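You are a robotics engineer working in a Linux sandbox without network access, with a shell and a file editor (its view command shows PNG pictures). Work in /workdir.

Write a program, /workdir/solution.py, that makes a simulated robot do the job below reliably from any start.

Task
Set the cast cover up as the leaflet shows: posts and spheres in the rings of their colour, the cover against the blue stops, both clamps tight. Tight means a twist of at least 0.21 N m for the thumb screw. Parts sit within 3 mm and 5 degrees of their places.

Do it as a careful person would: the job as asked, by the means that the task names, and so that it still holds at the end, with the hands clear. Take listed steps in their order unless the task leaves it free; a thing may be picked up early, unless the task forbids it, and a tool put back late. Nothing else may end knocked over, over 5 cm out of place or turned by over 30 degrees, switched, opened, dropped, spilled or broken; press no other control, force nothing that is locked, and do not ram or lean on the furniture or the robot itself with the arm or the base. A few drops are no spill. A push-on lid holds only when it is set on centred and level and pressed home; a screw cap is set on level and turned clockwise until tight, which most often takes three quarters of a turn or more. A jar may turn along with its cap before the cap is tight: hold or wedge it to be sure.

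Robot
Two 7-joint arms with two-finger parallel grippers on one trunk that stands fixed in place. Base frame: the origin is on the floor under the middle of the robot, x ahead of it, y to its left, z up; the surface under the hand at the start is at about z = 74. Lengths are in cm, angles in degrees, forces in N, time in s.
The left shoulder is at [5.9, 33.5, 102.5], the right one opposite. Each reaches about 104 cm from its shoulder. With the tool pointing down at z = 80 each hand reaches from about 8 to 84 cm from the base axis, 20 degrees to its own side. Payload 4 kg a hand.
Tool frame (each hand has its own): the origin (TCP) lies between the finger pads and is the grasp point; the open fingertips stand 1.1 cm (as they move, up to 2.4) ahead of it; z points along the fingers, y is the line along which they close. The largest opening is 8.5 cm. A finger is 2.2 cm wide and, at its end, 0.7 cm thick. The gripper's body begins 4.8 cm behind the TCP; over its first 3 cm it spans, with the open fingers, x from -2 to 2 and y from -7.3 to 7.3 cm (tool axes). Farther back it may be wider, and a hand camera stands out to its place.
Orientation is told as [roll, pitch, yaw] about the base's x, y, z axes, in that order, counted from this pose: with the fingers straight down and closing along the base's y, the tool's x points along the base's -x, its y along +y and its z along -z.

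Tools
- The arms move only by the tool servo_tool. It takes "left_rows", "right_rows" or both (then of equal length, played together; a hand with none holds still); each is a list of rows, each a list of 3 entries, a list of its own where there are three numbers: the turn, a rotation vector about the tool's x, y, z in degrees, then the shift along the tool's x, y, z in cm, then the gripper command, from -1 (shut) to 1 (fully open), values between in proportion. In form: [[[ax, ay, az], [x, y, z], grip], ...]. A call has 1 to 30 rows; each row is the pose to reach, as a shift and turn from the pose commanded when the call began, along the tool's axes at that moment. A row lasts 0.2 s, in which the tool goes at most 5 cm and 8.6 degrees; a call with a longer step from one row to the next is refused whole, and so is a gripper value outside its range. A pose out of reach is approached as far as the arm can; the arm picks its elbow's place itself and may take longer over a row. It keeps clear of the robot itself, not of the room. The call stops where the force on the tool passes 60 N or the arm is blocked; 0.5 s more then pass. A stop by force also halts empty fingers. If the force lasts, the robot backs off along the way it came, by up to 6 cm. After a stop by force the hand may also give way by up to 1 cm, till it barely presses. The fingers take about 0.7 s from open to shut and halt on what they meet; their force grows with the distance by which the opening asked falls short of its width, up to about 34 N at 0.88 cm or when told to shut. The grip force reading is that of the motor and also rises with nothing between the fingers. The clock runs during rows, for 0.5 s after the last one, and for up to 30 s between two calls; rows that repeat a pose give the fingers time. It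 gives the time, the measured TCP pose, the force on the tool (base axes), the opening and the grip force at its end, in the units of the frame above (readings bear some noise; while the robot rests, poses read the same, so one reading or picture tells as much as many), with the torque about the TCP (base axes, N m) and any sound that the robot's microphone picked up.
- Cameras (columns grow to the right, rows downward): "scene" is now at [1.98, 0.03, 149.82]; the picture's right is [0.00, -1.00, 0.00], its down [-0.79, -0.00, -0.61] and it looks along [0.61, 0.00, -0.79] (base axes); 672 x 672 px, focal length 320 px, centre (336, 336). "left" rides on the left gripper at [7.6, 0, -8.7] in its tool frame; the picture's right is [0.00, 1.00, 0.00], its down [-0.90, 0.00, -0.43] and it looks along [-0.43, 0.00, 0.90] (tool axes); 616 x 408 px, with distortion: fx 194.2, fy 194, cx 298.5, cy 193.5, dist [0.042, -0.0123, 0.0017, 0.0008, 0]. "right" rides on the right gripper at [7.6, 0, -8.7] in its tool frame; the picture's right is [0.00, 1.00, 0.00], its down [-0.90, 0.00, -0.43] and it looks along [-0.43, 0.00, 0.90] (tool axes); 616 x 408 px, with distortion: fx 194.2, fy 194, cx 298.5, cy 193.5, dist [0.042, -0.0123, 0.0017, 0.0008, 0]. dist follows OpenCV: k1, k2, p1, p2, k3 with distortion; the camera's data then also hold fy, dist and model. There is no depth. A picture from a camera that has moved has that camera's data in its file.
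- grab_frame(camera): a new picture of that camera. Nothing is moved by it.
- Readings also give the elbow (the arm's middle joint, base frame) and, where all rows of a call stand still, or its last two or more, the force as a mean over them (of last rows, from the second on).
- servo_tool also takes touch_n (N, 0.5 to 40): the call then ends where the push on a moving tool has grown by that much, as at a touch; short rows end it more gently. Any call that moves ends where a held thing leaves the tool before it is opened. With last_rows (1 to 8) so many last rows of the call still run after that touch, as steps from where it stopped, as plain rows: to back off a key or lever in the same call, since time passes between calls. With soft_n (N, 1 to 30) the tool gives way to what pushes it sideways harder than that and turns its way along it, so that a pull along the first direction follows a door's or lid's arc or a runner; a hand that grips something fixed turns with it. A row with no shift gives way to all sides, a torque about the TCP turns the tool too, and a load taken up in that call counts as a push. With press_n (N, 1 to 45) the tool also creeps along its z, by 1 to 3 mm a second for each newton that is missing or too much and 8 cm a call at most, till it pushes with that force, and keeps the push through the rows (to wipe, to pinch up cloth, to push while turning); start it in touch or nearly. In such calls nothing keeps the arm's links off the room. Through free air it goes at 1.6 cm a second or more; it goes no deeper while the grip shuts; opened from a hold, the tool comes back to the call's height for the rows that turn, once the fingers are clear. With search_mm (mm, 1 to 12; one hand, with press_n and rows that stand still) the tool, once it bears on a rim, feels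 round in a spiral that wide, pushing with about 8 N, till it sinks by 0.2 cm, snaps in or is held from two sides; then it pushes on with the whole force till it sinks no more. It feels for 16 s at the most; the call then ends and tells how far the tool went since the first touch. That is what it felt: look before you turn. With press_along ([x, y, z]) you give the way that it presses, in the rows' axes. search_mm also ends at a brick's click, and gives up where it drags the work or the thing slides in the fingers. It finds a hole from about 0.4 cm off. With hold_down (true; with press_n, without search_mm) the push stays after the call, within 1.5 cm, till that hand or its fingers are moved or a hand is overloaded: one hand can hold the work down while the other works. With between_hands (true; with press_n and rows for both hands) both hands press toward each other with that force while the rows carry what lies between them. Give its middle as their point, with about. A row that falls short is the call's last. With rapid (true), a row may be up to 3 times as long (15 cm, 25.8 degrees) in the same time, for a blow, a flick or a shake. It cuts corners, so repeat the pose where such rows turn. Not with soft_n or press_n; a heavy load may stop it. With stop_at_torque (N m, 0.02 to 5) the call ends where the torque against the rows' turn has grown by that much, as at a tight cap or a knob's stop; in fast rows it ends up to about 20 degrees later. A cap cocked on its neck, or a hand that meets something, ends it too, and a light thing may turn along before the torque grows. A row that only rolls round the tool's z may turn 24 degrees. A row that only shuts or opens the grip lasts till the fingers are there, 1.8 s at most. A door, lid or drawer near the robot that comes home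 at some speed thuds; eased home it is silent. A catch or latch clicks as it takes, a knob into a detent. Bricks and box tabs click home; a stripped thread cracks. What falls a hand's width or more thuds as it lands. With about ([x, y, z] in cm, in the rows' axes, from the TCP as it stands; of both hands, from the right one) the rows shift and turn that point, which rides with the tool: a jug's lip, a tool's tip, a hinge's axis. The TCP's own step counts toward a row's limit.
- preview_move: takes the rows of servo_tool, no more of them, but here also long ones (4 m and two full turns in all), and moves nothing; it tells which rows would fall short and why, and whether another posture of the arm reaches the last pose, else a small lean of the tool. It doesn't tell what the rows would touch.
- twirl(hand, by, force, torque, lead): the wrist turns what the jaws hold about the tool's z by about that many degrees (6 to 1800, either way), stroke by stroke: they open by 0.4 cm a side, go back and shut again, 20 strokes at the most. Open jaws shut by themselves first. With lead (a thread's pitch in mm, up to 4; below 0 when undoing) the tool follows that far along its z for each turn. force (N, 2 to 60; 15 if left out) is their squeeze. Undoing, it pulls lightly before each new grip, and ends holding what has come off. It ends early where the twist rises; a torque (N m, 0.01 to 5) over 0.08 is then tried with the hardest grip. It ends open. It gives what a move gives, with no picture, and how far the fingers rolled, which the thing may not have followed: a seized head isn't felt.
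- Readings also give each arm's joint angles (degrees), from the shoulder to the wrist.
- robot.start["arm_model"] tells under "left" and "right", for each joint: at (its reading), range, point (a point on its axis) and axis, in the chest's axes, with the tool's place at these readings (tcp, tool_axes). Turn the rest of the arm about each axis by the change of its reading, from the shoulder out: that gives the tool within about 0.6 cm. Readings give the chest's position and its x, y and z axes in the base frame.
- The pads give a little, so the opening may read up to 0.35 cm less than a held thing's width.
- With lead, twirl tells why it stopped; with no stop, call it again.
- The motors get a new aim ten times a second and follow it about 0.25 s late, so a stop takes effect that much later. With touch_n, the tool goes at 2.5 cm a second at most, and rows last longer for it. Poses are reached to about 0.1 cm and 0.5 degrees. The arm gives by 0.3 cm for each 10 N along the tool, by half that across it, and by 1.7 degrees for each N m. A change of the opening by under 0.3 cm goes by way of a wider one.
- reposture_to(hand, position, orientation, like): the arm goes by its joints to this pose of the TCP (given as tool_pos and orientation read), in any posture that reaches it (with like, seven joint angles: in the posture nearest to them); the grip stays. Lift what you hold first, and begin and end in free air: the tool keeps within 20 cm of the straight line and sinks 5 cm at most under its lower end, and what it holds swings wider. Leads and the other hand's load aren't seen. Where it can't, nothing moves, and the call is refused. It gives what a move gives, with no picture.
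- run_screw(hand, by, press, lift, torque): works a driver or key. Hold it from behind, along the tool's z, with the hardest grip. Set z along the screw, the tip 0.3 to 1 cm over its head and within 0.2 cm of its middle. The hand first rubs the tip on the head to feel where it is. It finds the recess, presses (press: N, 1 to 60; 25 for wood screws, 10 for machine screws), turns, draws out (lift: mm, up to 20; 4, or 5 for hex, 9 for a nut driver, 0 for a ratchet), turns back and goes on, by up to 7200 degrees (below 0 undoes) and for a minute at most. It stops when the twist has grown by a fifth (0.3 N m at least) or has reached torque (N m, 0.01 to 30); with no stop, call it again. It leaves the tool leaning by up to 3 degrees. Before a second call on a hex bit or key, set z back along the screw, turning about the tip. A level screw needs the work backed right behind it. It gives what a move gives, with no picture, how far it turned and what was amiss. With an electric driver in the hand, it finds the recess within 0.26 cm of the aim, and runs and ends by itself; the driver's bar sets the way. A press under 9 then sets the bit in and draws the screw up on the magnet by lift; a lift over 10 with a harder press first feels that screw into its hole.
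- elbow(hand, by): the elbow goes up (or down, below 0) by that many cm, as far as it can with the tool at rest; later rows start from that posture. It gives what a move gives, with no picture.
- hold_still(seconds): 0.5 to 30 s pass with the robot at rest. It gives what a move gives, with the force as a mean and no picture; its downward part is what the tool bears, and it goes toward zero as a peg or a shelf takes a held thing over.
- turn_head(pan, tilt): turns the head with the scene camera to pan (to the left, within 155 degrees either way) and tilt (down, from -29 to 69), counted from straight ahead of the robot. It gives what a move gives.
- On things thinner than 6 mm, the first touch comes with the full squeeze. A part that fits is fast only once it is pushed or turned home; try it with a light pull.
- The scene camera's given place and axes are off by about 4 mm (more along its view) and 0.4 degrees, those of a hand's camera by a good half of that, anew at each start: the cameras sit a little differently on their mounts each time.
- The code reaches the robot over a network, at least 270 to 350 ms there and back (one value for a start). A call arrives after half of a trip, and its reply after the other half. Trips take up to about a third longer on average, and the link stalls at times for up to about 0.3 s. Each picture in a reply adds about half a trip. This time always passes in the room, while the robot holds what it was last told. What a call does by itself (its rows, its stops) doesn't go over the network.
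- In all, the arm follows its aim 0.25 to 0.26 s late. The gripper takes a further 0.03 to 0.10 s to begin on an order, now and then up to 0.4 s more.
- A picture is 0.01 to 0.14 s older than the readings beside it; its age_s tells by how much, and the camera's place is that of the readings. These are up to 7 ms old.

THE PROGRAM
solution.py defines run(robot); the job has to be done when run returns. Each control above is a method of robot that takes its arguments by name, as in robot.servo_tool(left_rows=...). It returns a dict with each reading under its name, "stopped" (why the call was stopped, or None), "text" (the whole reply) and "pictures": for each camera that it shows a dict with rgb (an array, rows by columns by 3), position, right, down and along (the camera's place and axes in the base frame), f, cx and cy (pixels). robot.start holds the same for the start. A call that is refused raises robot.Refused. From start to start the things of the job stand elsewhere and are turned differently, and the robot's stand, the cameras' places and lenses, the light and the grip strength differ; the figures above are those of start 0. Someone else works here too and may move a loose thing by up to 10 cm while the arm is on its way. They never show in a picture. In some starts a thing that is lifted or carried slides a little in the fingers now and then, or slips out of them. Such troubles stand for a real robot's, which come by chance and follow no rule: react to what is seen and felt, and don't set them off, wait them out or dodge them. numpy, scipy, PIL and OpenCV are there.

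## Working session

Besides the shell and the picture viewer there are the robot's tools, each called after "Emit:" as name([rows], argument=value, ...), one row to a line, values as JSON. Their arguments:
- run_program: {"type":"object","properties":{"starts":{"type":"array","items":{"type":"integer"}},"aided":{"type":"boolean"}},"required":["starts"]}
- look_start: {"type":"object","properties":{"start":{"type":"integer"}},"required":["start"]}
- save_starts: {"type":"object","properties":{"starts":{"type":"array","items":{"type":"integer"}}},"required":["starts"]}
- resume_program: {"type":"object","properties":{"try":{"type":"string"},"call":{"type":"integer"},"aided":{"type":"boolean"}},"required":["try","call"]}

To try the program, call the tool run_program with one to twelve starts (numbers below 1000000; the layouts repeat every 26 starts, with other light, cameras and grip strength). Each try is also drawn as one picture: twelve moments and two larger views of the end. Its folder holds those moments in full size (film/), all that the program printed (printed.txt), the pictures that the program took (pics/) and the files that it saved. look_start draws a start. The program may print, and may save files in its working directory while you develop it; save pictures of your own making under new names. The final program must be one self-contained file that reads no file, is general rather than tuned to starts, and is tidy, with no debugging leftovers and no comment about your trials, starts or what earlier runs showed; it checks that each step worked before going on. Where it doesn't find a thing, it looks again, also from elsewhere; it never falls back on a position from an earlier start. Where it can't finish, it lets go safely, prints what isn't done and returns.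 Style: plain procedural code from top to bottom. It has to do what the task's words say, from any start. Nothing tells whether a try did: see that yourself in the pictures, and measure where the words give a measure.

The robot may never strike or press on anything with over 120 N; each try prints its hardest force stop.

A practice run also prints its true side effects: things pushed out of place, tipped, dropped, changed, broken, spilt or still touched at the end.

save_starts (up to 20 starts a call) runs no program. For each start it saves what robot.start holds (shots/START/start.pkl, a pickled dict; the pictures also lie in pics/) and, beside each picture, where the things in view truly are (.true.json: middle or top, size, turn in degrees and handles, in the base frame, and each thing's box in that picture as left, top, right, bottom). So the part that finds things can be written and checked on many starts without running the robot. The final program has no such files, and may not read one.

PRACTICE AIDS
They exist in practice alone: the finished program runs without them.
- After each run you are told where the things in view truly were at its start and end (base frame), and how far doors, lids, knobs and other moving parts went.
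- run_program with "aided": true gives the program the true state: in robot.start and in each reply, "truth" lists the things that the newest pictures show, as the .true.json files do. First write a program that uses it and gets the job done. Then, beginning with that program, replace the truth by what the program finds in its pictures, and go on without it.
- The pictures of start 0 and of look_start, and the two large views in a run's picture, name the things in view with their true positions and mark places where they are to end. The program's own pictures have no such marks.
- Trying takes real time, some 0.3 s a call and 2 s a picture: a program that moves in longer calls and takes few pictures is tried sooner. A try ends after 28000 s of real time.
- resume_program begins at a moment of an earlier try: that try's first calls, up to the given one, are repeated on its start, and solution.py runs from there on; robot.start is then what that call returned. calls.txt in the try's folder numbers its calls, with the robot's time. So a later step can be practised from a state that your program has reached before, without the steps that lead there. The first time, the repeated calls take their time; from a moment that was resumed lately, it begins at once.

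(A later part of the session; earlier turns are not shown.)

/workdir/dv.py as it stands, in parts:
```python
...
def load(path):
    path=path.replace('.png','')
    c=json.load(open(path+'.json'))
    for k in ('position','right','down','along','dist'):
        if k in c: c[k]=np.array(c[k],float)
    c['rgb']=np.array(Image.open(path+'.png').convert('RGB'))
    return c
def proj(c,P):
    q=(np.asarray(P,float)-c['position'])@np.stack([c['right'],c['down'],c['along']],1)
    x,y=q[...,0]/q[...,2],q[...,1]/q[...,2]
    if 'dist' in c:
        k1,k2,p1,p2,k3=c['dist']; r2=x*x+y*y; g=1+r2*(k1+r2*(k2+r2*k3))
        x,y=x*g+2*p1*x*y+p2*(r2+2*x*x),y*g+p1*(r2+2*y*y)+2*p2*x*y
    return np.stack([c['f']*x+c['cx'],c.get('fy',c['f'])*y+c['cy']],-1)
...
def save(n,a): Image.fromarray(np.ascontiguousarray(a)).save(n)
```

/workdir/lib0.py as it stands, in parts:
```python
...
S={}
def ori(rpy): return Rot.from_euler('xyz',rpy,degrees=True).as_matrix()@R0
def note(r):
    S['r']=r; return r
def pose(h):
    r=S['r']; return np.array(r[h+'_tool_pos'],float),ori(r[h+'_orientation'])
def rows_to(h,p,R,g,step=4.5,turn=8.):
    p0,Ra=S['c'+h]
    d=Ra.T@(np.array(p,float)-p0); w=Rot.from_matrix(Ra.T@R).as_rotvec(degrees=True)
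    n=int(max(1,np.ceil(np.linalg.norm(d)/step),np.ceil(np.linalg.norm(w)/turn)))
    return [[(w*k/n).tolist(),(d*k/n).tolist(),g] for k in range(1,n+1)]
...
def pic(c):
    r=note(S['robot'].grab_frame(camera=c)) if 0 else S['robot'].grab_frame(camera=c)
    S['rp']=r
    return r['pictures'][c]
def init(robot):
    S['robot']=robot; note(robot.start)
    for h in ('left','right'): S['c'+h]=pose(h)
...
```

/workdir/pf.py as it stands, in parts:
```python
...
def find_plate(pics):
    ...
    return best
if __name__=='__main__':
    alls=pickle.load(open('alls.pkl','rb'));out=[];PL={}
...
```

View /workdir/v/a.png

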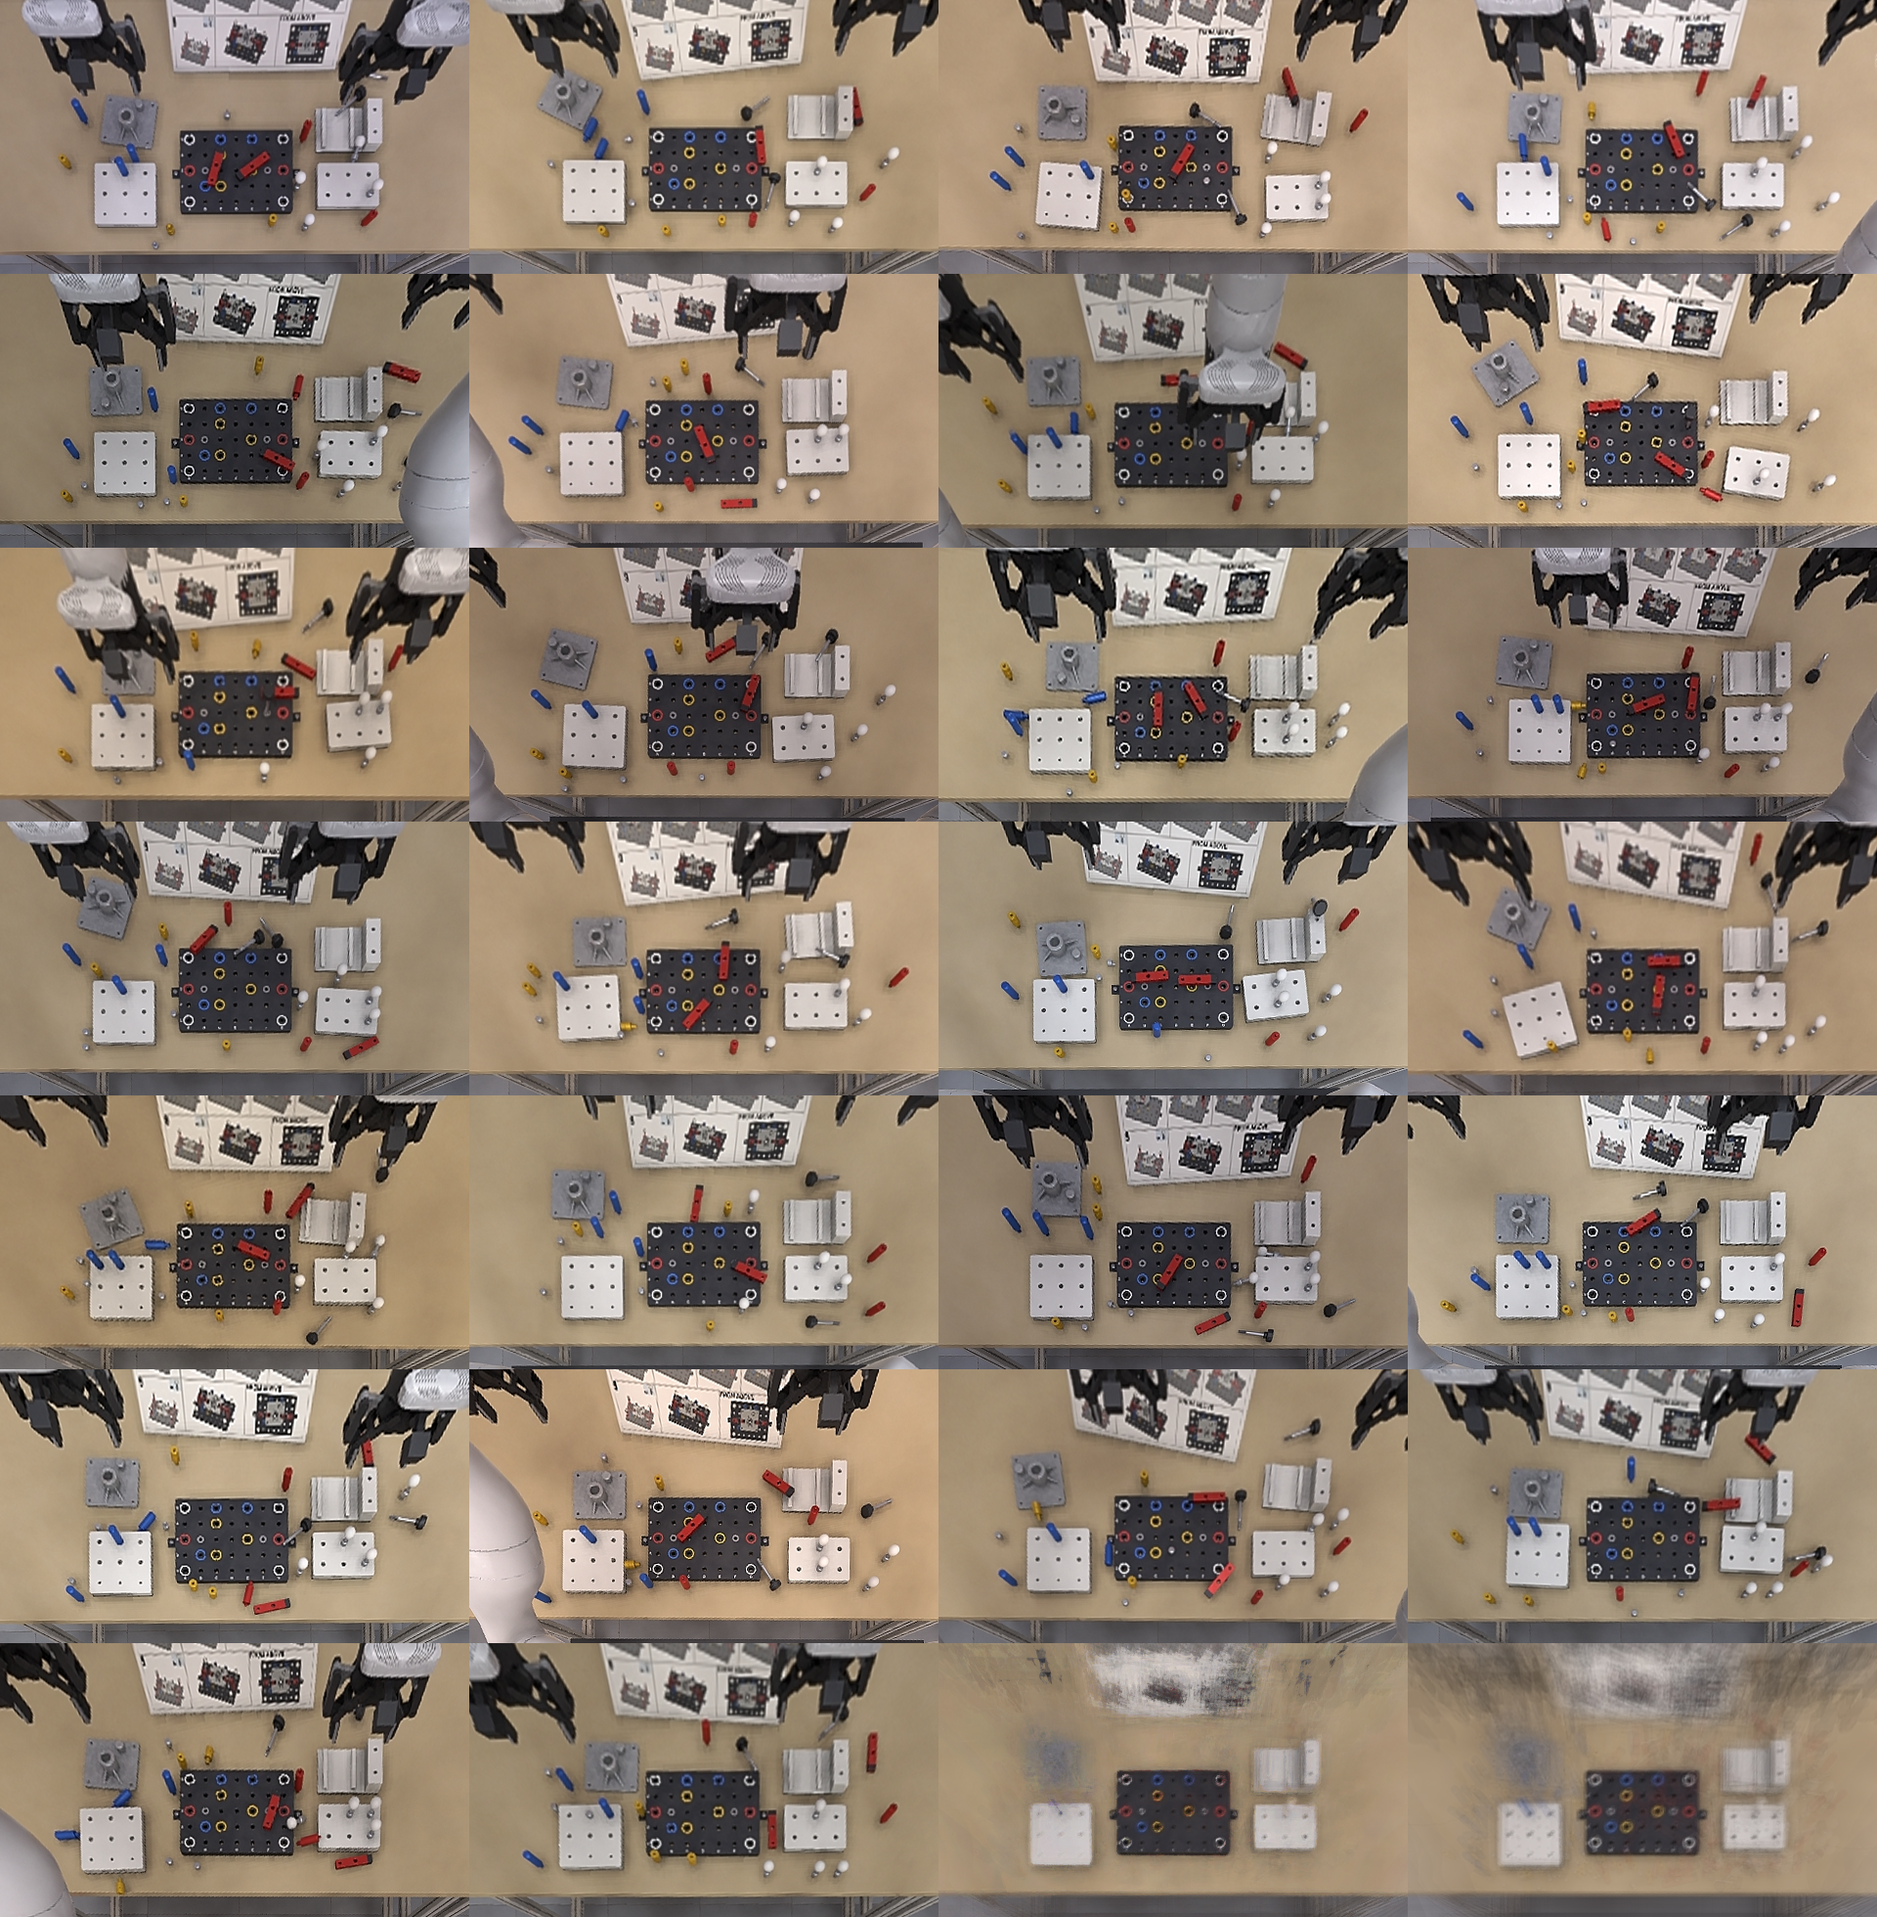

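```bash
cd /workdir; cat > e2.py <<'E'
def both(tl,tr):
    a=rows_to('left',*tl,1.0); b=rows_to('right',*tr,1.0); n=max(len(a),len(b))
    def rs(r): 
        l=r[-1]; return [[[x*k/n for x in l[0]],[x*k/n for x in l[1]],1.0] for k in range(1,n+1)]+[l]
    r=note(S['robot'].servo_tool(left_rows=rs(a),right_rows=rs(b)))
    S['cleft']=tl;S['cright']=tr
    for h,t in (('left',tl),('right',tr)):
        if np.linalg.norm(pose(h)[0]-t[0])>1: print('SHORT',h,t[0],r['text'][:300]); S['c'+h]=pose(h)
def at(cam,rpy):
    R=ori(rpy); return np.array(cam,float)-R@[7.6,0,-8.7],R
def shot(h):
    p=pic(h); p['hand']=h; p['r']={k:v for k,v in S['r'].items() if k not in('pictures','truth')}; p['truth']=S['rp'].get('truth'); OUT.append(p)
OUT=[]
def run(robot):
    init(robot)
    sc,x,y,yaw=find_plate(list(robot.start['pictures'].values()))
    for px,dy,pitch in [(-15,0,0),(-15,22,0),(-1,22,0),(-1,0,0),(12,0,-15),(12,22,-15)]:
        cx=x+px; 
        if cx>62: pitch=-25; cx=min(cx,68)
        both(at([cx,y+11+dy,100],[0,pitch,0]),at([cx,y-36+dy,100],[0,pitch,0]))
        shot('left');shot('right')
    both(at([30,y+45,108],[0,0,0]),at([x-4,y-2,93],[0,0,30]));shot('right')
    both(at([30,y+45,108],[0,0,0]),at([30,y-45,108],[0,0,0]));
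    p=pic('scene');p['hand']='scene';p['truth']=S['rp'].get('truth');OUT.append(p)
    both(at([x-4,y+2,93],[0,0,-30]),at([30,y-45,108],[0,0,0]));shot('left')
    pickle.dump(OUT,open('survey.pkl','wb'))
E
python3 - <<'E'
dv=open('dv.py').read(); pf=open('pf.py').read()
s=open('lib0.py').read()+dv[dv.index('def proj'):dv.index('def ray')]+pf[pf.index('PITCH'):pf.index('if __name__')]+open('e2.py').read()
open('solution.py','w').write(s)
E
```

```text
(no output)
```

Emit:
run_program(starts=[0,1,2,3,4,5,6,7,8], aided=true)

```text
start 0: the program ran to its end; ended at 30 s after 24 calls; force stops 0; side effects: none; picture: runs/006_start0/film.png
truly, at the start (base frame, cm): standoff middle [54.0, 39.7, 75.9], turned -21.0 degrees; rest button middle [54.7, 27.7, 75.0], turned 126.0 degrees; standoff middle [38.7, -13.0, 75.9], turned -129.0 degrees; rest button middle [33.2, 17.0, 75.0], turned 31.0 degrees; standoff middle [37.0, 13.0, 75.9], turned 115.0 degrees; rest button middle [67.2, -1.7, 74.8], turned -90.0 degrees; stop post middle [65.8, 35.3, 77.1], turned 79.0 degrees; stop post middle [51.2, 24.5, 77.8], turned -90.0 degrees; stop post middle [54.8, 21.9, 77.1], turned -65.0 degrees; datum sphere middle [37.5, -21.5, 77.3], turned -101.0 degrees; datum sphere middle [45.4, -37.7, 78.0], turned -90.0 degrees; datum sphere middle [47.7, -19.4, 77.3], turned 29.0 degrees; datum sphere middle [57.0, -34.9, 75.4], turned 44.0 degrees; cast gearbox cover middle [65.6, 23.9, 75.7], turned -98.0 degrees; heel pillar middle [60.5, -21.2, 77.3], turned 76.0 degrees; clamp strap middle [52.4, 1.2, 76.2], turned 164.0 degrees
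truly, at the end (base frame, cm): standoff middle [54.0, 39.7, 75.9], turned -21.0 degrees; standoff middle [38.7, -13.0, 75.9], turned -129.0 degrees; rest button middle [33.2, 17.0, 75.0], turned 31.0 degrees; standoff middle [37.0, 13.0, 75.9], turned 115.0 degrees; rest button middle [67.2, -1.7, 74.8], turned -90.0 degrees; stop post middle [65.8, 35.3, 77.1], turned 79.0 degrees; stop post middle [51.2, 24.5, 77.8], turned -90.0 degrees; stop post middle [54.8, 21.9, 77.1], turned -65.0 degrees; datum sphere middle [37.5, -21.5, 77.3], turned -101.0 degrees; datum sphere middle [45.4, -37.7, 78.0], turned -90.0 degrees; datum sphere middle [47.7, -19.4, 77.3], turned 29.0 degrees; datum sphere middle [57.0, -34.9, 75.4], turned 44.0 degrees; cast gearbox cover middle [65.6, 23.9, 75.7], turned -98.0 degrees; heel pillar middle [60.5, -21.2, 77.3], turned 76.0 degrees; clamp strap middle [52.4, 1.2, 76.2], turned 164.0 degrees; heel pillar middle [38.7, -37.0, 77.3], turned 49.0 degrees

start 1: the program ran to its end; ended at 34 s after 24 calls; force stops 0; side effects: none; picture: runs/006_start1/film.png
truly, at the start (base frame, cm): standoff middle [30.5, 15.7, 75.9], turned 8.0 degrees; rest button middle [48.2, 45.7, 75.0], turned 82.0 degrees; standoff middle [30.4, 31.7, 75.9], turned -121.0 degrees; rest button middle [38.1, 24.7, 75.0], turned -1.0 degrees; standoff middle [33.0, 1.6, 75.9], turned -130.0 degrees; rest button middle [55.0, 26.1, 74.8], turned 16.0 degrees; stop post middle [57.2, 35.9, 75.0], turned 64.0 degrees; stop post middle [51.8, 33.1, 75.0], turned -114.0 degrees; stop post middle [62.3, 21.2, 77.1], turned 69.0 degrees; datum sphere middle [33.0, -16.1, 77.3], turned -115.0 degrees; datum sphere middle [48.2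, -40.1, 77.3], turned -159.0 degrees; datum sphere middle [45.6, -22.5, 78.0], turned -90.0 degrees; datum sphere middle [31.3, -26.5, 77.3], turned -46.0 degrees; cast gearbox cover middle [66.0, 41.4, 75.7], turned -117.0 degrees; heel pillar middle [39.8, -34.8, 77.3], turned 166.0 degrees; clamp strap middle [63.6, -33.0, 74.6], turned 12.0 degrees
truly, at the end (base frame, cm): standoff middle [30.5, 15.7, 75.9], turned 8.0 degrees; rest button middle [48.2, 45.7, 75.0], turned 82.0 degrees; standoff middle [30.4, 31.7, 75.9], turned -121.0 degrees; rest button middle [38.1, 24.7, 75.0], turned -1.0 degrees; standoff middle [33.0, 1.6, 75.9], turned -130.0 degrees; rest button middle [55.0, 26.1, 74.8], turned 16.0 degrees; stop post middle [57.2, 35.9, 75.0], turned 64.0 degrees; stop post middle [51.8, 33.1, 75.0], turned -114.0 degrees; stop post middle [62.3, 21.2, 77.1], turned 69.0 degrees; datum sphere middle [33.0, -16.1, 77.3], turned -115.0 degrees; datum sphere middle [48.2, -40.1, 77.3], turned -159.0 degrees; datum sphere middle [45.6, -22.5, 78.0], turned -90.0 degrees; datum sphere middle [31.3, -26.5, 77.3], turned -46.0 degrees; cast gearbox cover middle [66.0, 41.4, 75.7], turned -117.0 degrees; heel pillar middle [39.8, -34.8, 77.3], turned 166.0 degrees; clamp strap middle [63.6, -33.0, 74.6], turned 12.0 degrees

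start 2: the program ran to its end; ended at 30 s after 24 calls; force stops 0; side effects: none; picture: runs/006_start2/film.png
truly, at the start (base frame, cm): standoff middle [52.5, 21.8, 75.9], turned -23.0 degrees; rest button middle [29.4, 45.3, 75.0], turned 129.0 degrees; standoff middle [31.1, 21.3, 75.9], turned -174.0 degrees; rest button middle [56.8, 46.1, 75.0], turned 58.0 degrees; standoff middle [39.0, 18.0, 76.2], turned 12.0 degrees; rest button middle [43.1, -2.0, 75.7], turned 77.0 degrees; stop post middle [48.1, 45.6, 77.1], turned 169.0 degrees; stop post middle [42.0, 49.1, 77.1], turned 97.0 degrees; stop post middle [44.3, 27.4, 77.8], turned -94.0 degrees; datum sphere middle [30.2, -16.4, 77.3], turned 146.0 degrees; datum sphere middle [37.0, -30.2, 78.0], turned -89.0 degrees; datum sphere middle [49.5, -17.7, 77.3], turned 168.0 degrees; datum sphere middle [42.2, -30.1, 78.0], turned -89.0 degrees; cast gearbox cover middle [61.5, 35.4, 75.7], turned 179.0 degrees; heel pillar middle [31.4, 17.0, 77.3], turned 29.0 degrees; clamp strap middle [67.6, -23.2, 75.6], turned 16.0 degrees
truly, at the end (base frame, cm): standoff middle [52.5, 21.8, 75.9], turned -23.0 degrees; rest button middle [29.4, 45.3, 75.0], turned 129.0 degrees; standoff middle [31.1, 21.3, 75.9], turned -174.0 degrees; standoff middle [39.0, 18.0, 76.2], turned 12.0 degrees; rest button middle [43.1, -2.0, 75.7], turned 77.0 degrees; stop post middle [48.1, 45.6, 77.1], turned 169.0 degrees; stop post middle [42.0, 49.1, 77.1], turned 97.0 degrees; stop post middle [44.3, 27.4, 77.8], turned -94.0 degrees; datum sphere middle [30.2, -16.4, 77.3], turned 146.0 degrees; datum sphere middle [37.0, -30.2, 78.0], turned -89.0 degrees; datum sphere middle [49.5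, -17.7, 77.3], turned 168.0 degrees; datum sphere middle [42.2, -30.1, 78.0], turned -89.0 degrees; cast gearbox cover middle [61.5, 35.4, 75.7], turned 179.0 degrees; heel pillar middle [31.4, 17.0, 77.3], turned 29.0 degrees; clamp strap middle [67.6, -23.2, 75.6], turned 16.0 degrees; heel pillar middle [57.8, -39.7, 77.3], turned -35.0 degrees

start 3: the program ran to its end; ended at 30 s after 24 calls; force stops 0; side effects: none; picture: runs/006_start3/film.png
truly, at the start (base frame, cm): standoff middle [36.7, -13.6, 75.9], turned -40.0 degrees; rest button middle [35.1, 14.7, 75.0], turned -174.0 degrees; standoff middle [38.8, 5.0, 75.9], turned -176.0 degrees; rest button middle [44.4, 9.5, 75.0], turned 81.0 degrees; standoff middle [67.2, 3.9, 75.0], turned -92.0 degrees; rest button middle [33.6, -6.7, 75.0], turned -26.0 degrees; stop post middle [42.5, 35.2, 77.1], turned 119.0 degrees; stop post middle [57.6, 21.5, 75.3], turned 100.0 degrees; stop post middle [50.8, 15.0, 77.8], turned -90.0 degrees; datum sphere middle [35.8, -43.4, 77.3], turned 9.0 degrees; datum sphere middle [42.7, -55.4, 77.3], turned -17.0 degrees; datum sphere middle [50.6, -37.5, 78.0], turned -90.0 degrees; datum sphere middle [56.4, -48.8, 77.3], turned 98.0 degrees; cast gearbox cover middle [66.1, 18.8, 75.7], turned -93.0 degrees; heel pillar middle [36.7, 0.3, 75.0], turned -78.0 degrees; clamp strap middle [59.2, -17.0, 76.2], turned -158.0 degrees
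truly, at the end (base frame, cm): standoff middle [36.7, -13.6, 75.9], turned -40.0 degrees; rest button middle [35.1, 14.7, 75.0], turned -174.0 degrees; standoff middle [38.8, 5.0, 75.9], turned -176.0 degrees; rest button middle [44.4, 9.5, 75.0], turned 81.0 degrees; standoff middle [67.2, 3.9, 75.0], turned -92.0 degrees; rest button middle [33.6, -6.7, 75.0], turned -26.0 degrees; stop post middle [42.5, 35.2, 77.1], turned 119.0 degrees; stop post middle [57.6, 21.5, 75.3], turned 100.0 degrees; stop post middle [50.8, 15.0, 77.8], turned -90.0 degrees; datum sphere middle [35.8, -43.4, 77.3], turned 9.0 degrees; datum sphere middle [42.7, -55.4, 77.3], turned -17.0 degrees; datum sphere middle [50.6, -37.5, 78.0], turned -90.0 degrees; datum sphere middle [56.4, -48.8, 77.3], turned 98.0 degrees; cast gearbox cover middle [66.1, 18.8, 75.7], turned -93.0 degrees; heel pillar middle [36.7, 0.3, 75.0], turned -78.0 degrees; clamp strap middle [59.2, -17.0, 76.2], turned -158.0 degrees

start 4: the program ran to its end; ended at 32 s after 24 calls; force stops 0; side effects: none; picture: runs/006_start4/film.png
truly, at the start (base frame, cm): standoff middle [37.2, 34.1, 75.9], turned 103.0 degrees; rest button middle [35.4, 15.5, 75.0], turned -90.0 degrees; standoff middle [35.9, 4.3, 75.9], turned 36.0 degrees; rest button middle [40.4, 30.0, 75.0], turned 156.0 degrees; standoff middle [70.4, -14.9, 75.9], turned 69.0 degrees; rest button middle [36.2, 8.8, 75.0], turned -172.0 degrees; stop post middle [48.5, 32.3, 77.1], turned 53.0 degrees; stop post middle [60.7, 11.8, 77.1], turned -154.0 degrees; stop post middle [41.9, 7.1, 77.1], turned 166.0 degrees; datum sphere middle [38.1, -36.0, 77.3], turned -102.0 degrees; datum sphere middle [39.8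, -50.5, 77.3], turned -106.0 degrees; datum sphere middle [48.0, -29.6, 77.3], turned 8.0 degrees; datum sphere middle [50.7, -43.7, 78.0], turned -91.0 degrees; cast gearbox cover middle [65.6, 22.2, 75.7], turned 92.0 degrees; heel pillar middle [40.3, -25.4, 77.3], turned -161.0 degrees; clamp strap middle [46.5, -19.4, 76.2], turned -117.0 degrees
truly, at the end (base frame, cm): standoff middle [37.2, 34.1, 75.9], turned 103.0 degrees; rest button middle [35.4, 15.5, 75.0], turned -90.0 degrees; standoff middle [35.9, 4.3, 75.9], turned 36.0 degrees; rest button middle [40.4, 30.0, 75.0], turned 156.0 degrees; standoff middle [70.4, -14.9, 75.9], turned 69.0 degrees; rest button middle [36.2, 8.8, 75.0], turned -172.0 degrees; stop post middle [48.5, 32.3, 77.1], turned 53.0 degrees; stop post middle [60.7, 11.8, 77.1], turned -154.0 degrees; stop post middle [41.9, 7.1, 77.1], turned 166.0 degrees; datum sphere middle [38.1, -36.0, 77.3], turned -102.0 degrees; datum sphere middle [39.8, -50.5, 77.3], turned -106.0 degrees; datum sphere middle [48.0, -29.6, 77.3], turned 8.0 degrees; datum sphere middle [50.7, -43.7, 78.0], turned -91.0 degrees; cast gearbox cover middle [65.6, 22.2, 75.7], turned 92.0 degrees; heel pillar middle [40.3, -25.4, 77.3], turned -161.0 degrees; clamp strap middle [46.5, -19.4, 76.2], turned -117.0 degrees

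start 5: the program ran to its end; ended at 34 s after 24 calls; force stops 0; side effects: none; picture: runs/006_start5/film.png
truly, at the start (base frame, cm): standoff middle [56.0, 19.6, 75.9], turned 161.0 degrees; rest button middle [58.0, 23.8, 74.8], turned -82.0 degrees; standoff middle [60.3, 15.2, 75.9], turned -63.0 degrees; rest button middle [34.8, 50.3, 75.0], turned 157.0 degrees; standoff middle [24.8, 21.9, 75.9], turned -100.0 degrees; rest button middle [47.0, 28.4, 74.8], turned 115.0 degrees; stop post middle [39.8, 56.0, 77.1], turned -77.0 degrees; stop post middle [44.8, 52.9, 77.1], turned -88.0 degrees; stop post middle [47.1, 31.9, 75.0], turned 65.0 degrees; datum sphere middle [29.5, -8.7, 77.3], turned -40.0 degrees; datum sphere middle [26.9, -16.8, 77.3], turned 110.0 degrees; datum sphere middle [41.9, -18.4, 78.0], turned -88.0 degrees; datum sphere middle [42.1, -23.6, 78.0], turned -88.0 degrees; cast gearbox cover middle [57.8, 41.6, 75.7], turned -97.0 degrees; heel pillar middle [30.0, 13.9, 77.3], turned 18.0 degrees; clamp strap middle [26.3, 1.6, 74.6], turned 92.0 degrees
truly, at the end (base frame, cm): standoff middle [56.0, 19.6, 75.9], turned 161.0 degrees; rest button middle [58.0, 23.8, 74.8], turned -82.0 degrees; standoff middle [60.3, 15.2, 75.9], turned -63.0 degrees; standoff middle [24.8, 21.9, 75.9], turned -100.0 degrees; rest button middle [47.0, 28.4, 74.8], turned 115.0 degrees; stop post middle [47.1, 31.9, 75.0], turned 65.0 degrees; datum sphere middle [29.5, -8.7, 77.3], turned -40.0 degrees; datum sphere middle [26.9, -16.8, 77.3], turned 110.0 degrees; datum sphere middle [41.9, -18.4, 78.0], turned -88.0 degrees; datum sphere middle [42.1, -23.6, 78.0], turned -88.0 degrees; cast gearbox cover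 middle [57.8, 41.6, 75.7], turned -97.0 degrees; heel pillar middle [30.0, 13.9, 77.3], turned 18.0 degrees; clamp strap middle [26.3, 1.6, 74.6], turned 92.0 degrees; heel pillar middle [55.2, 9.4, 77.3], turned -58.0 degrees; clamp strap middle [40.7, 10.2, 76.2], turned 22.0 degrees; thumb screw middle [59.6, -1.7, 75.0], turned 150.0 degrees

start 6: the program ran to its end; ended at 33 s after 24 calls; force stops 0; side effects: none; picture: runs/006_start6/film.png
truly, at the start (base frame, cm): standoff middle [45.5, 47.8, 75.9], turned -86.0 degrees; rest button middle [42.8, 18.9, 74.8], turned 89.0 degrees; standoff middle [66.0, 51.7, 75.9], turned 136.0 degrees; rest button middle [59.6, 46.4, 75.0], turned 66.0 degrees; standoff middle [64.6, 26.4, 75.9], turned -158.0 degrees; rest button middle [40.0, 25.1, 75.0], turned -170.0 degrees; stop post middle [55.2, 43.3, 77.1], turned -170.0 degrees; stop post middle [56.2, 34.5, 77.8], turned -90.0 degrees; stop post middle [62.0, 30.9, 75.0], turned 90.0 degrees; datum sphere middle [51.5, -11.3, 77.3], turned -134.0 degrees; datum sphere middle [41.6, -19.5, 77.3], turned -107.0 degrees; datum sphere middle [62.1, -24.1, 75.9], turned -158.0 degrees; datum sphere middle [57.6, -30.9, 78.0], turned 9.0 degrees; cast gearbox cover middle [74.0, 36.5, 75.7], turned -88.0 degrees; heel pillar middle [40.8, -10.4, 77.3], turned 171.0 degrees; clamp strap middle [74.1, 4.0, 74.6], turned -90.0 degrees
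truly, at the end (base frame, cm): rest button middle [42.8, 18.9, 74.8], turned 89.0 degrees; standoff middle [66.0, 51.7, 75.9], turned 136.0 degrees; standoff middle [64.6, 26.4, 75.9], turned -158.0 degrees; rest button middle [40.0, 25.1, 75.0], turned -170.0 degrees; stop post middle [62.0, 30.9, 75.0], turned 90.0 degrees; datum sphere middle [51.5, -11.3, 77.3], turned -134.0 degrees; datum sphere middle [41.6, -19.5, 77.3], turned -107.0 degrees; datum sphere middle [62.1, -24.1, 75.9], turned -158.0 degrees; datum sphere middle [57.6, -30.9, 78.0], turned 9.0 degrees; cast gearbox cover middle [74.0, 36.5, 75.7], turned -88.0 degrees; heel pillar middle [40.8, -10.4, 77.3], turned 171.0 degrees; clamp strap middle [74.1, 4.0, 74.6], turned -90.0 degrees; heel pillar middle [59.8, -14.3, 77.3], turned 179.0 degrees; clamp strap middle [80.6, -25.2, 74.6], turned 57.0 degrees; thumb screw middle [72.5, -5.5, 75.0], turned 56.0 degrees; thumb screw middle [61.0, -11.5, 75.0], turned 149.0 degrees

start 7: the program ran to its end; ended at 31 s after 24 calls; force stops 0; side effects: none; picture: runs/006_start7/film.png
truly, at the start (base frame, cm): standoff middle [40.4, 8.7, 75.9], turned 74.0 degrees; rest button middle [31.0, 12.0, 75.0], turned 152.0 degrees; standoff middle [30.2, 20.9, 75.9], turned 70.0 degrees; rest button middle [31.7, 5.7, 75.0], turned -13.0 degrees; standoff middle [47.7, 6.0, 76.3], turned -41.0 degrees; rest button middle [40.8, 33.2, 75.0], turned 179.0 degrees; stop post middle [49.6, 36.0, 77.1], turned 88.0 degrees; stop post middle [63.3, 5.6, 77.1], turned 27.0 degrees; stop post middle [52.9, 19.5, 77.1], turned -162.0 degrees; datum sphere middle [36.6, -38.1, 78.0], turned -98.0 degrees; datum sphere middle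 [35.4, -54.3, 77.3], turned 135.0 degrees; datum sphere middle [52.1, -26.2, 77.3], turned -74.0 degrees; datum sphere middle [51.2, -50.4, 77.3], turned -106.0 degrees; cast gearbox cover middle [65.6, 26.0, 75.7], turned 124.0 degrees; heel pillar middle [33.9, -27.1, 75.0], turned -27.0 degrees; clamp strap middle [40.6, -16.7, 76.2], turned 56.0 degrees
truly, at the end (base frame, cm): standoff middle [40.4, 8.7, 75.9], turned 74.0 degrees; standoff middle [30.2, 20.9, 75.9], turned 70.0 degrees; standoff middle [47.7, 6.0, 76.3], turned -41.0 degrees; stop post middle [49.6, 36.0, 77.1], turned 88.0 degrees; stop post middle [63.3, 5.6, 77.1], turned 27.0 degrees; stop post middle [52.9, 19.5, 77.1], turned -162.0 degrees; datum sphere middle [36.6, -38.1, 78.0], turned -98.0 degrees; datum sphere middle [35.4, -54.3, 77.3], turned 135.0 degrees; datum sphere middle [52.1, -26.2, 77.3], turned -74.0 degrees; datum sphere middle [51.2, -50.4, 77.3], turned -106.0 degrees; cast gearbox cover middle [65.6, 26.0, 75.7], turned 124.0 degrees; heel pillar middle [33.9, -27.1, 75.0], turned -27.0 degrees; clamp strap middle [40.6, -16.7, 76.2], turned 56.0 degrees; heel pillar middle [41.5, -25.3, 77.3], turned 34.0 degrees; clamp strap middle [55.6, 1.1, 76.2], turned -83.0 degrees; thumb screw middle [60.6, -9.3, 75.0], turned 35.0 degrees

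start 8: the program ran to its end; ended at 32 s after 24 calls; force stops 0; side effects: none; picture: runs/006_start8/film.png
truly, at the start (base frame, cm): standoff middle [50.6, 48.8, 75.9], turned 111.0 degrees; rest button middle [45.4, 36.4, 75.0], turned -7.0 degrees; standoff middle [78.3, 0.8, 75.0], turned 77.0 degrees; rest button middle [77.7, 42.8, 75.0], turned -62.0 degrees; standoff middle [79.3, 16.2, 75.9], turned 154.0 degrees; rest button middle [49.6, 25.1, 75.0], turned 33.0 degrees; stop post middle [68.5, 47.9, 77.1], turned -65.0 degrees; stop post middle [61.2, 34.5, 77.8], turned -90.0 degrees; stop post middle [48.8, 17.1, 77.1], turned -18.0 degrees; datum sphere middle [45.7, -1.3, 77.3], turned 6.0 degrees; datum sphere middle [49.4, -26.7, 77.3], turned -161.0 degrees; datum sphere middle [61.7, -24.9, 78.0], turned -86.0 degrees; datum sphere middle [62.1, -30.1, 78.0], turned -86.0 degrees; cast gearbox cover middle [73.8, 33.6, 75.7], turned -90.0 degrees; heel pillar middle [74.0, -33.5, 77.3], turned -108.0 degrees; clamp strap middle [74.5, -10.0, 74.6], turned -120.0 degrees
truly, at the end (base frame, cm): rest button middle [45.4, 36.4, 75.0], turned -7.0 degrees; standoff middle [78.3, 0.8, 75.0], turned 77.0 degrees; rest button middle [77.7, 42.8, 75.0], turned -62.0 degrees; standoff middle [79.3, 16.2, 75.9], turned 154.0 degrees; rest button middle [49.6, 25.1, 75.0], turned 33.0 degrees; stop post middle [68.5, 47.9, 77.1], turned -65.0 degrees; stop post middle [61.2, 34.5, 77.8], turned -90.0 degrees; stop post middle [48.8, 17.1, 77.1], turned -18.0 degrees; datum sphere middle [45.7, -1.3, 77.3], turned 6.0 degrees; datum sphere middle [49.4, -26.7, 77.3], turned -161.0 degrees; datum sphere middle [61.7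, -24.9, 78.0], turned -86.0 degrees; datum sphere middle [62.1, -30.1, 78.0], turned -86.0 degrees; cast gearbox cover middle [73.8, 33.6, 75.7], turned -90.0 degrees; heel pillar middle [74.0, -33.5, 77.3], turned -108.0 degrees; clamp strap middle [74.5, -10.0, 74.6], turned -120.0 degrees; heel pillar middle [79.1, -41.4, 77.3], turned 22.0 degrees
```

```bash
cd /workdir; ls -ld --time-style=full-iso runs/*; ls -l runs/*start8/; cat runs/*/printed.txt | grep -A3 SHORT
```

```text
drwxr-xr-x 3 agent agent 4096 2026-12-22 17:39:57.354351665 +0000 runs/003_start3
drwxr-xr-x 4 agent agent 4096 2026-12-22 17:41:44.092919949 +0000 runs/004_start0
drwxr-xr-x 4 agent agent 4096 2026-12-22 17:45:06.892910841 +0000 runs/005_start0
drwxr-xr-x 4 agent agent 4096 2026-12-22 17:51:51.608892666 +0000 runs/006_start0
drwxr-xr-x 4 agent agent 4096 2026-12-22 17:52:36.380890655 +0000 runs/006_start1
drwxr-xr-x 4 agent agent 4096 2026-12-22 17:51:52.092892644 +0000 runs/006_start2
drwxr-xr-x 4 agent agent 4096 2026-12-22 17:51:11.868894451 +0000 runs/006_start3
drwxr-xr-x 4 agent agent 4096 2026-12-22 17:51:54.328892544 +0000 runs/006_start4
drwxr-xr-x 4 agent agent 4096 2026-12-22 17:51:17.744894187 +0000 runs/006_start5
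drwxr-xr-x 4 agent agent 4096 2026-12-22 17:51:12.076894441 +0000 runs/006_start6
drwxr-xr-x 4 agent agent 4096 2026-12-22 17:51:17.524894197 +0000 runs/006_start7
drwxr-xr-x 4 agent agent 4096 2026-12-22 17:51:56.848892431 +0000 runs/006_start8
total 12652
-rw-r--r-- 1 agent agent      486 Jan  1  1970 calls.txt
drwxr-xr-x 2 agent agent     4096 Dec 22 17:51 film
-rw-r--r-- 1 agent agent   958624 Jan  1  1970 film.png
drwxr-xr-x 2 agent agent     4096 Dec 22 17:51 pics
-rw-r--r-- 1 agent agent        0 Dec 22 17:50 printed.txt
-rw-r--r-- 1 agent agent     5025 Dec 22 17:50 solution.py
-rw-r--r-- 1 agent agent 11969409 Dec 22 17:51 survey.pkl
```

```bash
cd /workdir; python3 - <<'E'
from dv import *
O=pickle.load(open('runs/006_start2/survey.pkl','rb'))
ims=[cv2.resize(o['rgb'],(616,408))[::-1,::-1] for o in O]
save('v/a.png',np.vstack([np.hstack(ims[i:i+3]) for i in range(0,15,3)])[:, :])
for o in O: print(o['hand'],o['position'],len(o['truth']))
print(O[0]['truth'][-1])
E
```

```text
left [ 32.05  16.76 100.  ] 16
right [ 32.   -30.09  99.92] 16
left [31.93 39.03 99.93] 16
right [31.99 -8.25 99.82] 16
left [45.99 38.8  99.67] 16
right [45.92 -8.1  99.93] 16
left [45.83 16.87 99.76] 16
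right [ 45.85 -30.01  99.88] 16
left [58.82 16.66 99.82] 16
right [ 59.07 -29.87 100.02] 16
left [ 58.9   38.96 100.06] 16
right [58.9  -8.22 99.88] 16
right [42.92  3.91 93.11] 16
scene [  1.28   0.74 149.03] 16
left [42.97  7.69 92.82] 16
{'name': 'clamp strap', 'centre': [67.6, -23.2, 75.6], 'size': [9.4, 2.0, 1.2], 'yaw': 16.0, 'tilt': 87, 'foot_top_z': [74.0, 77.1]}
```

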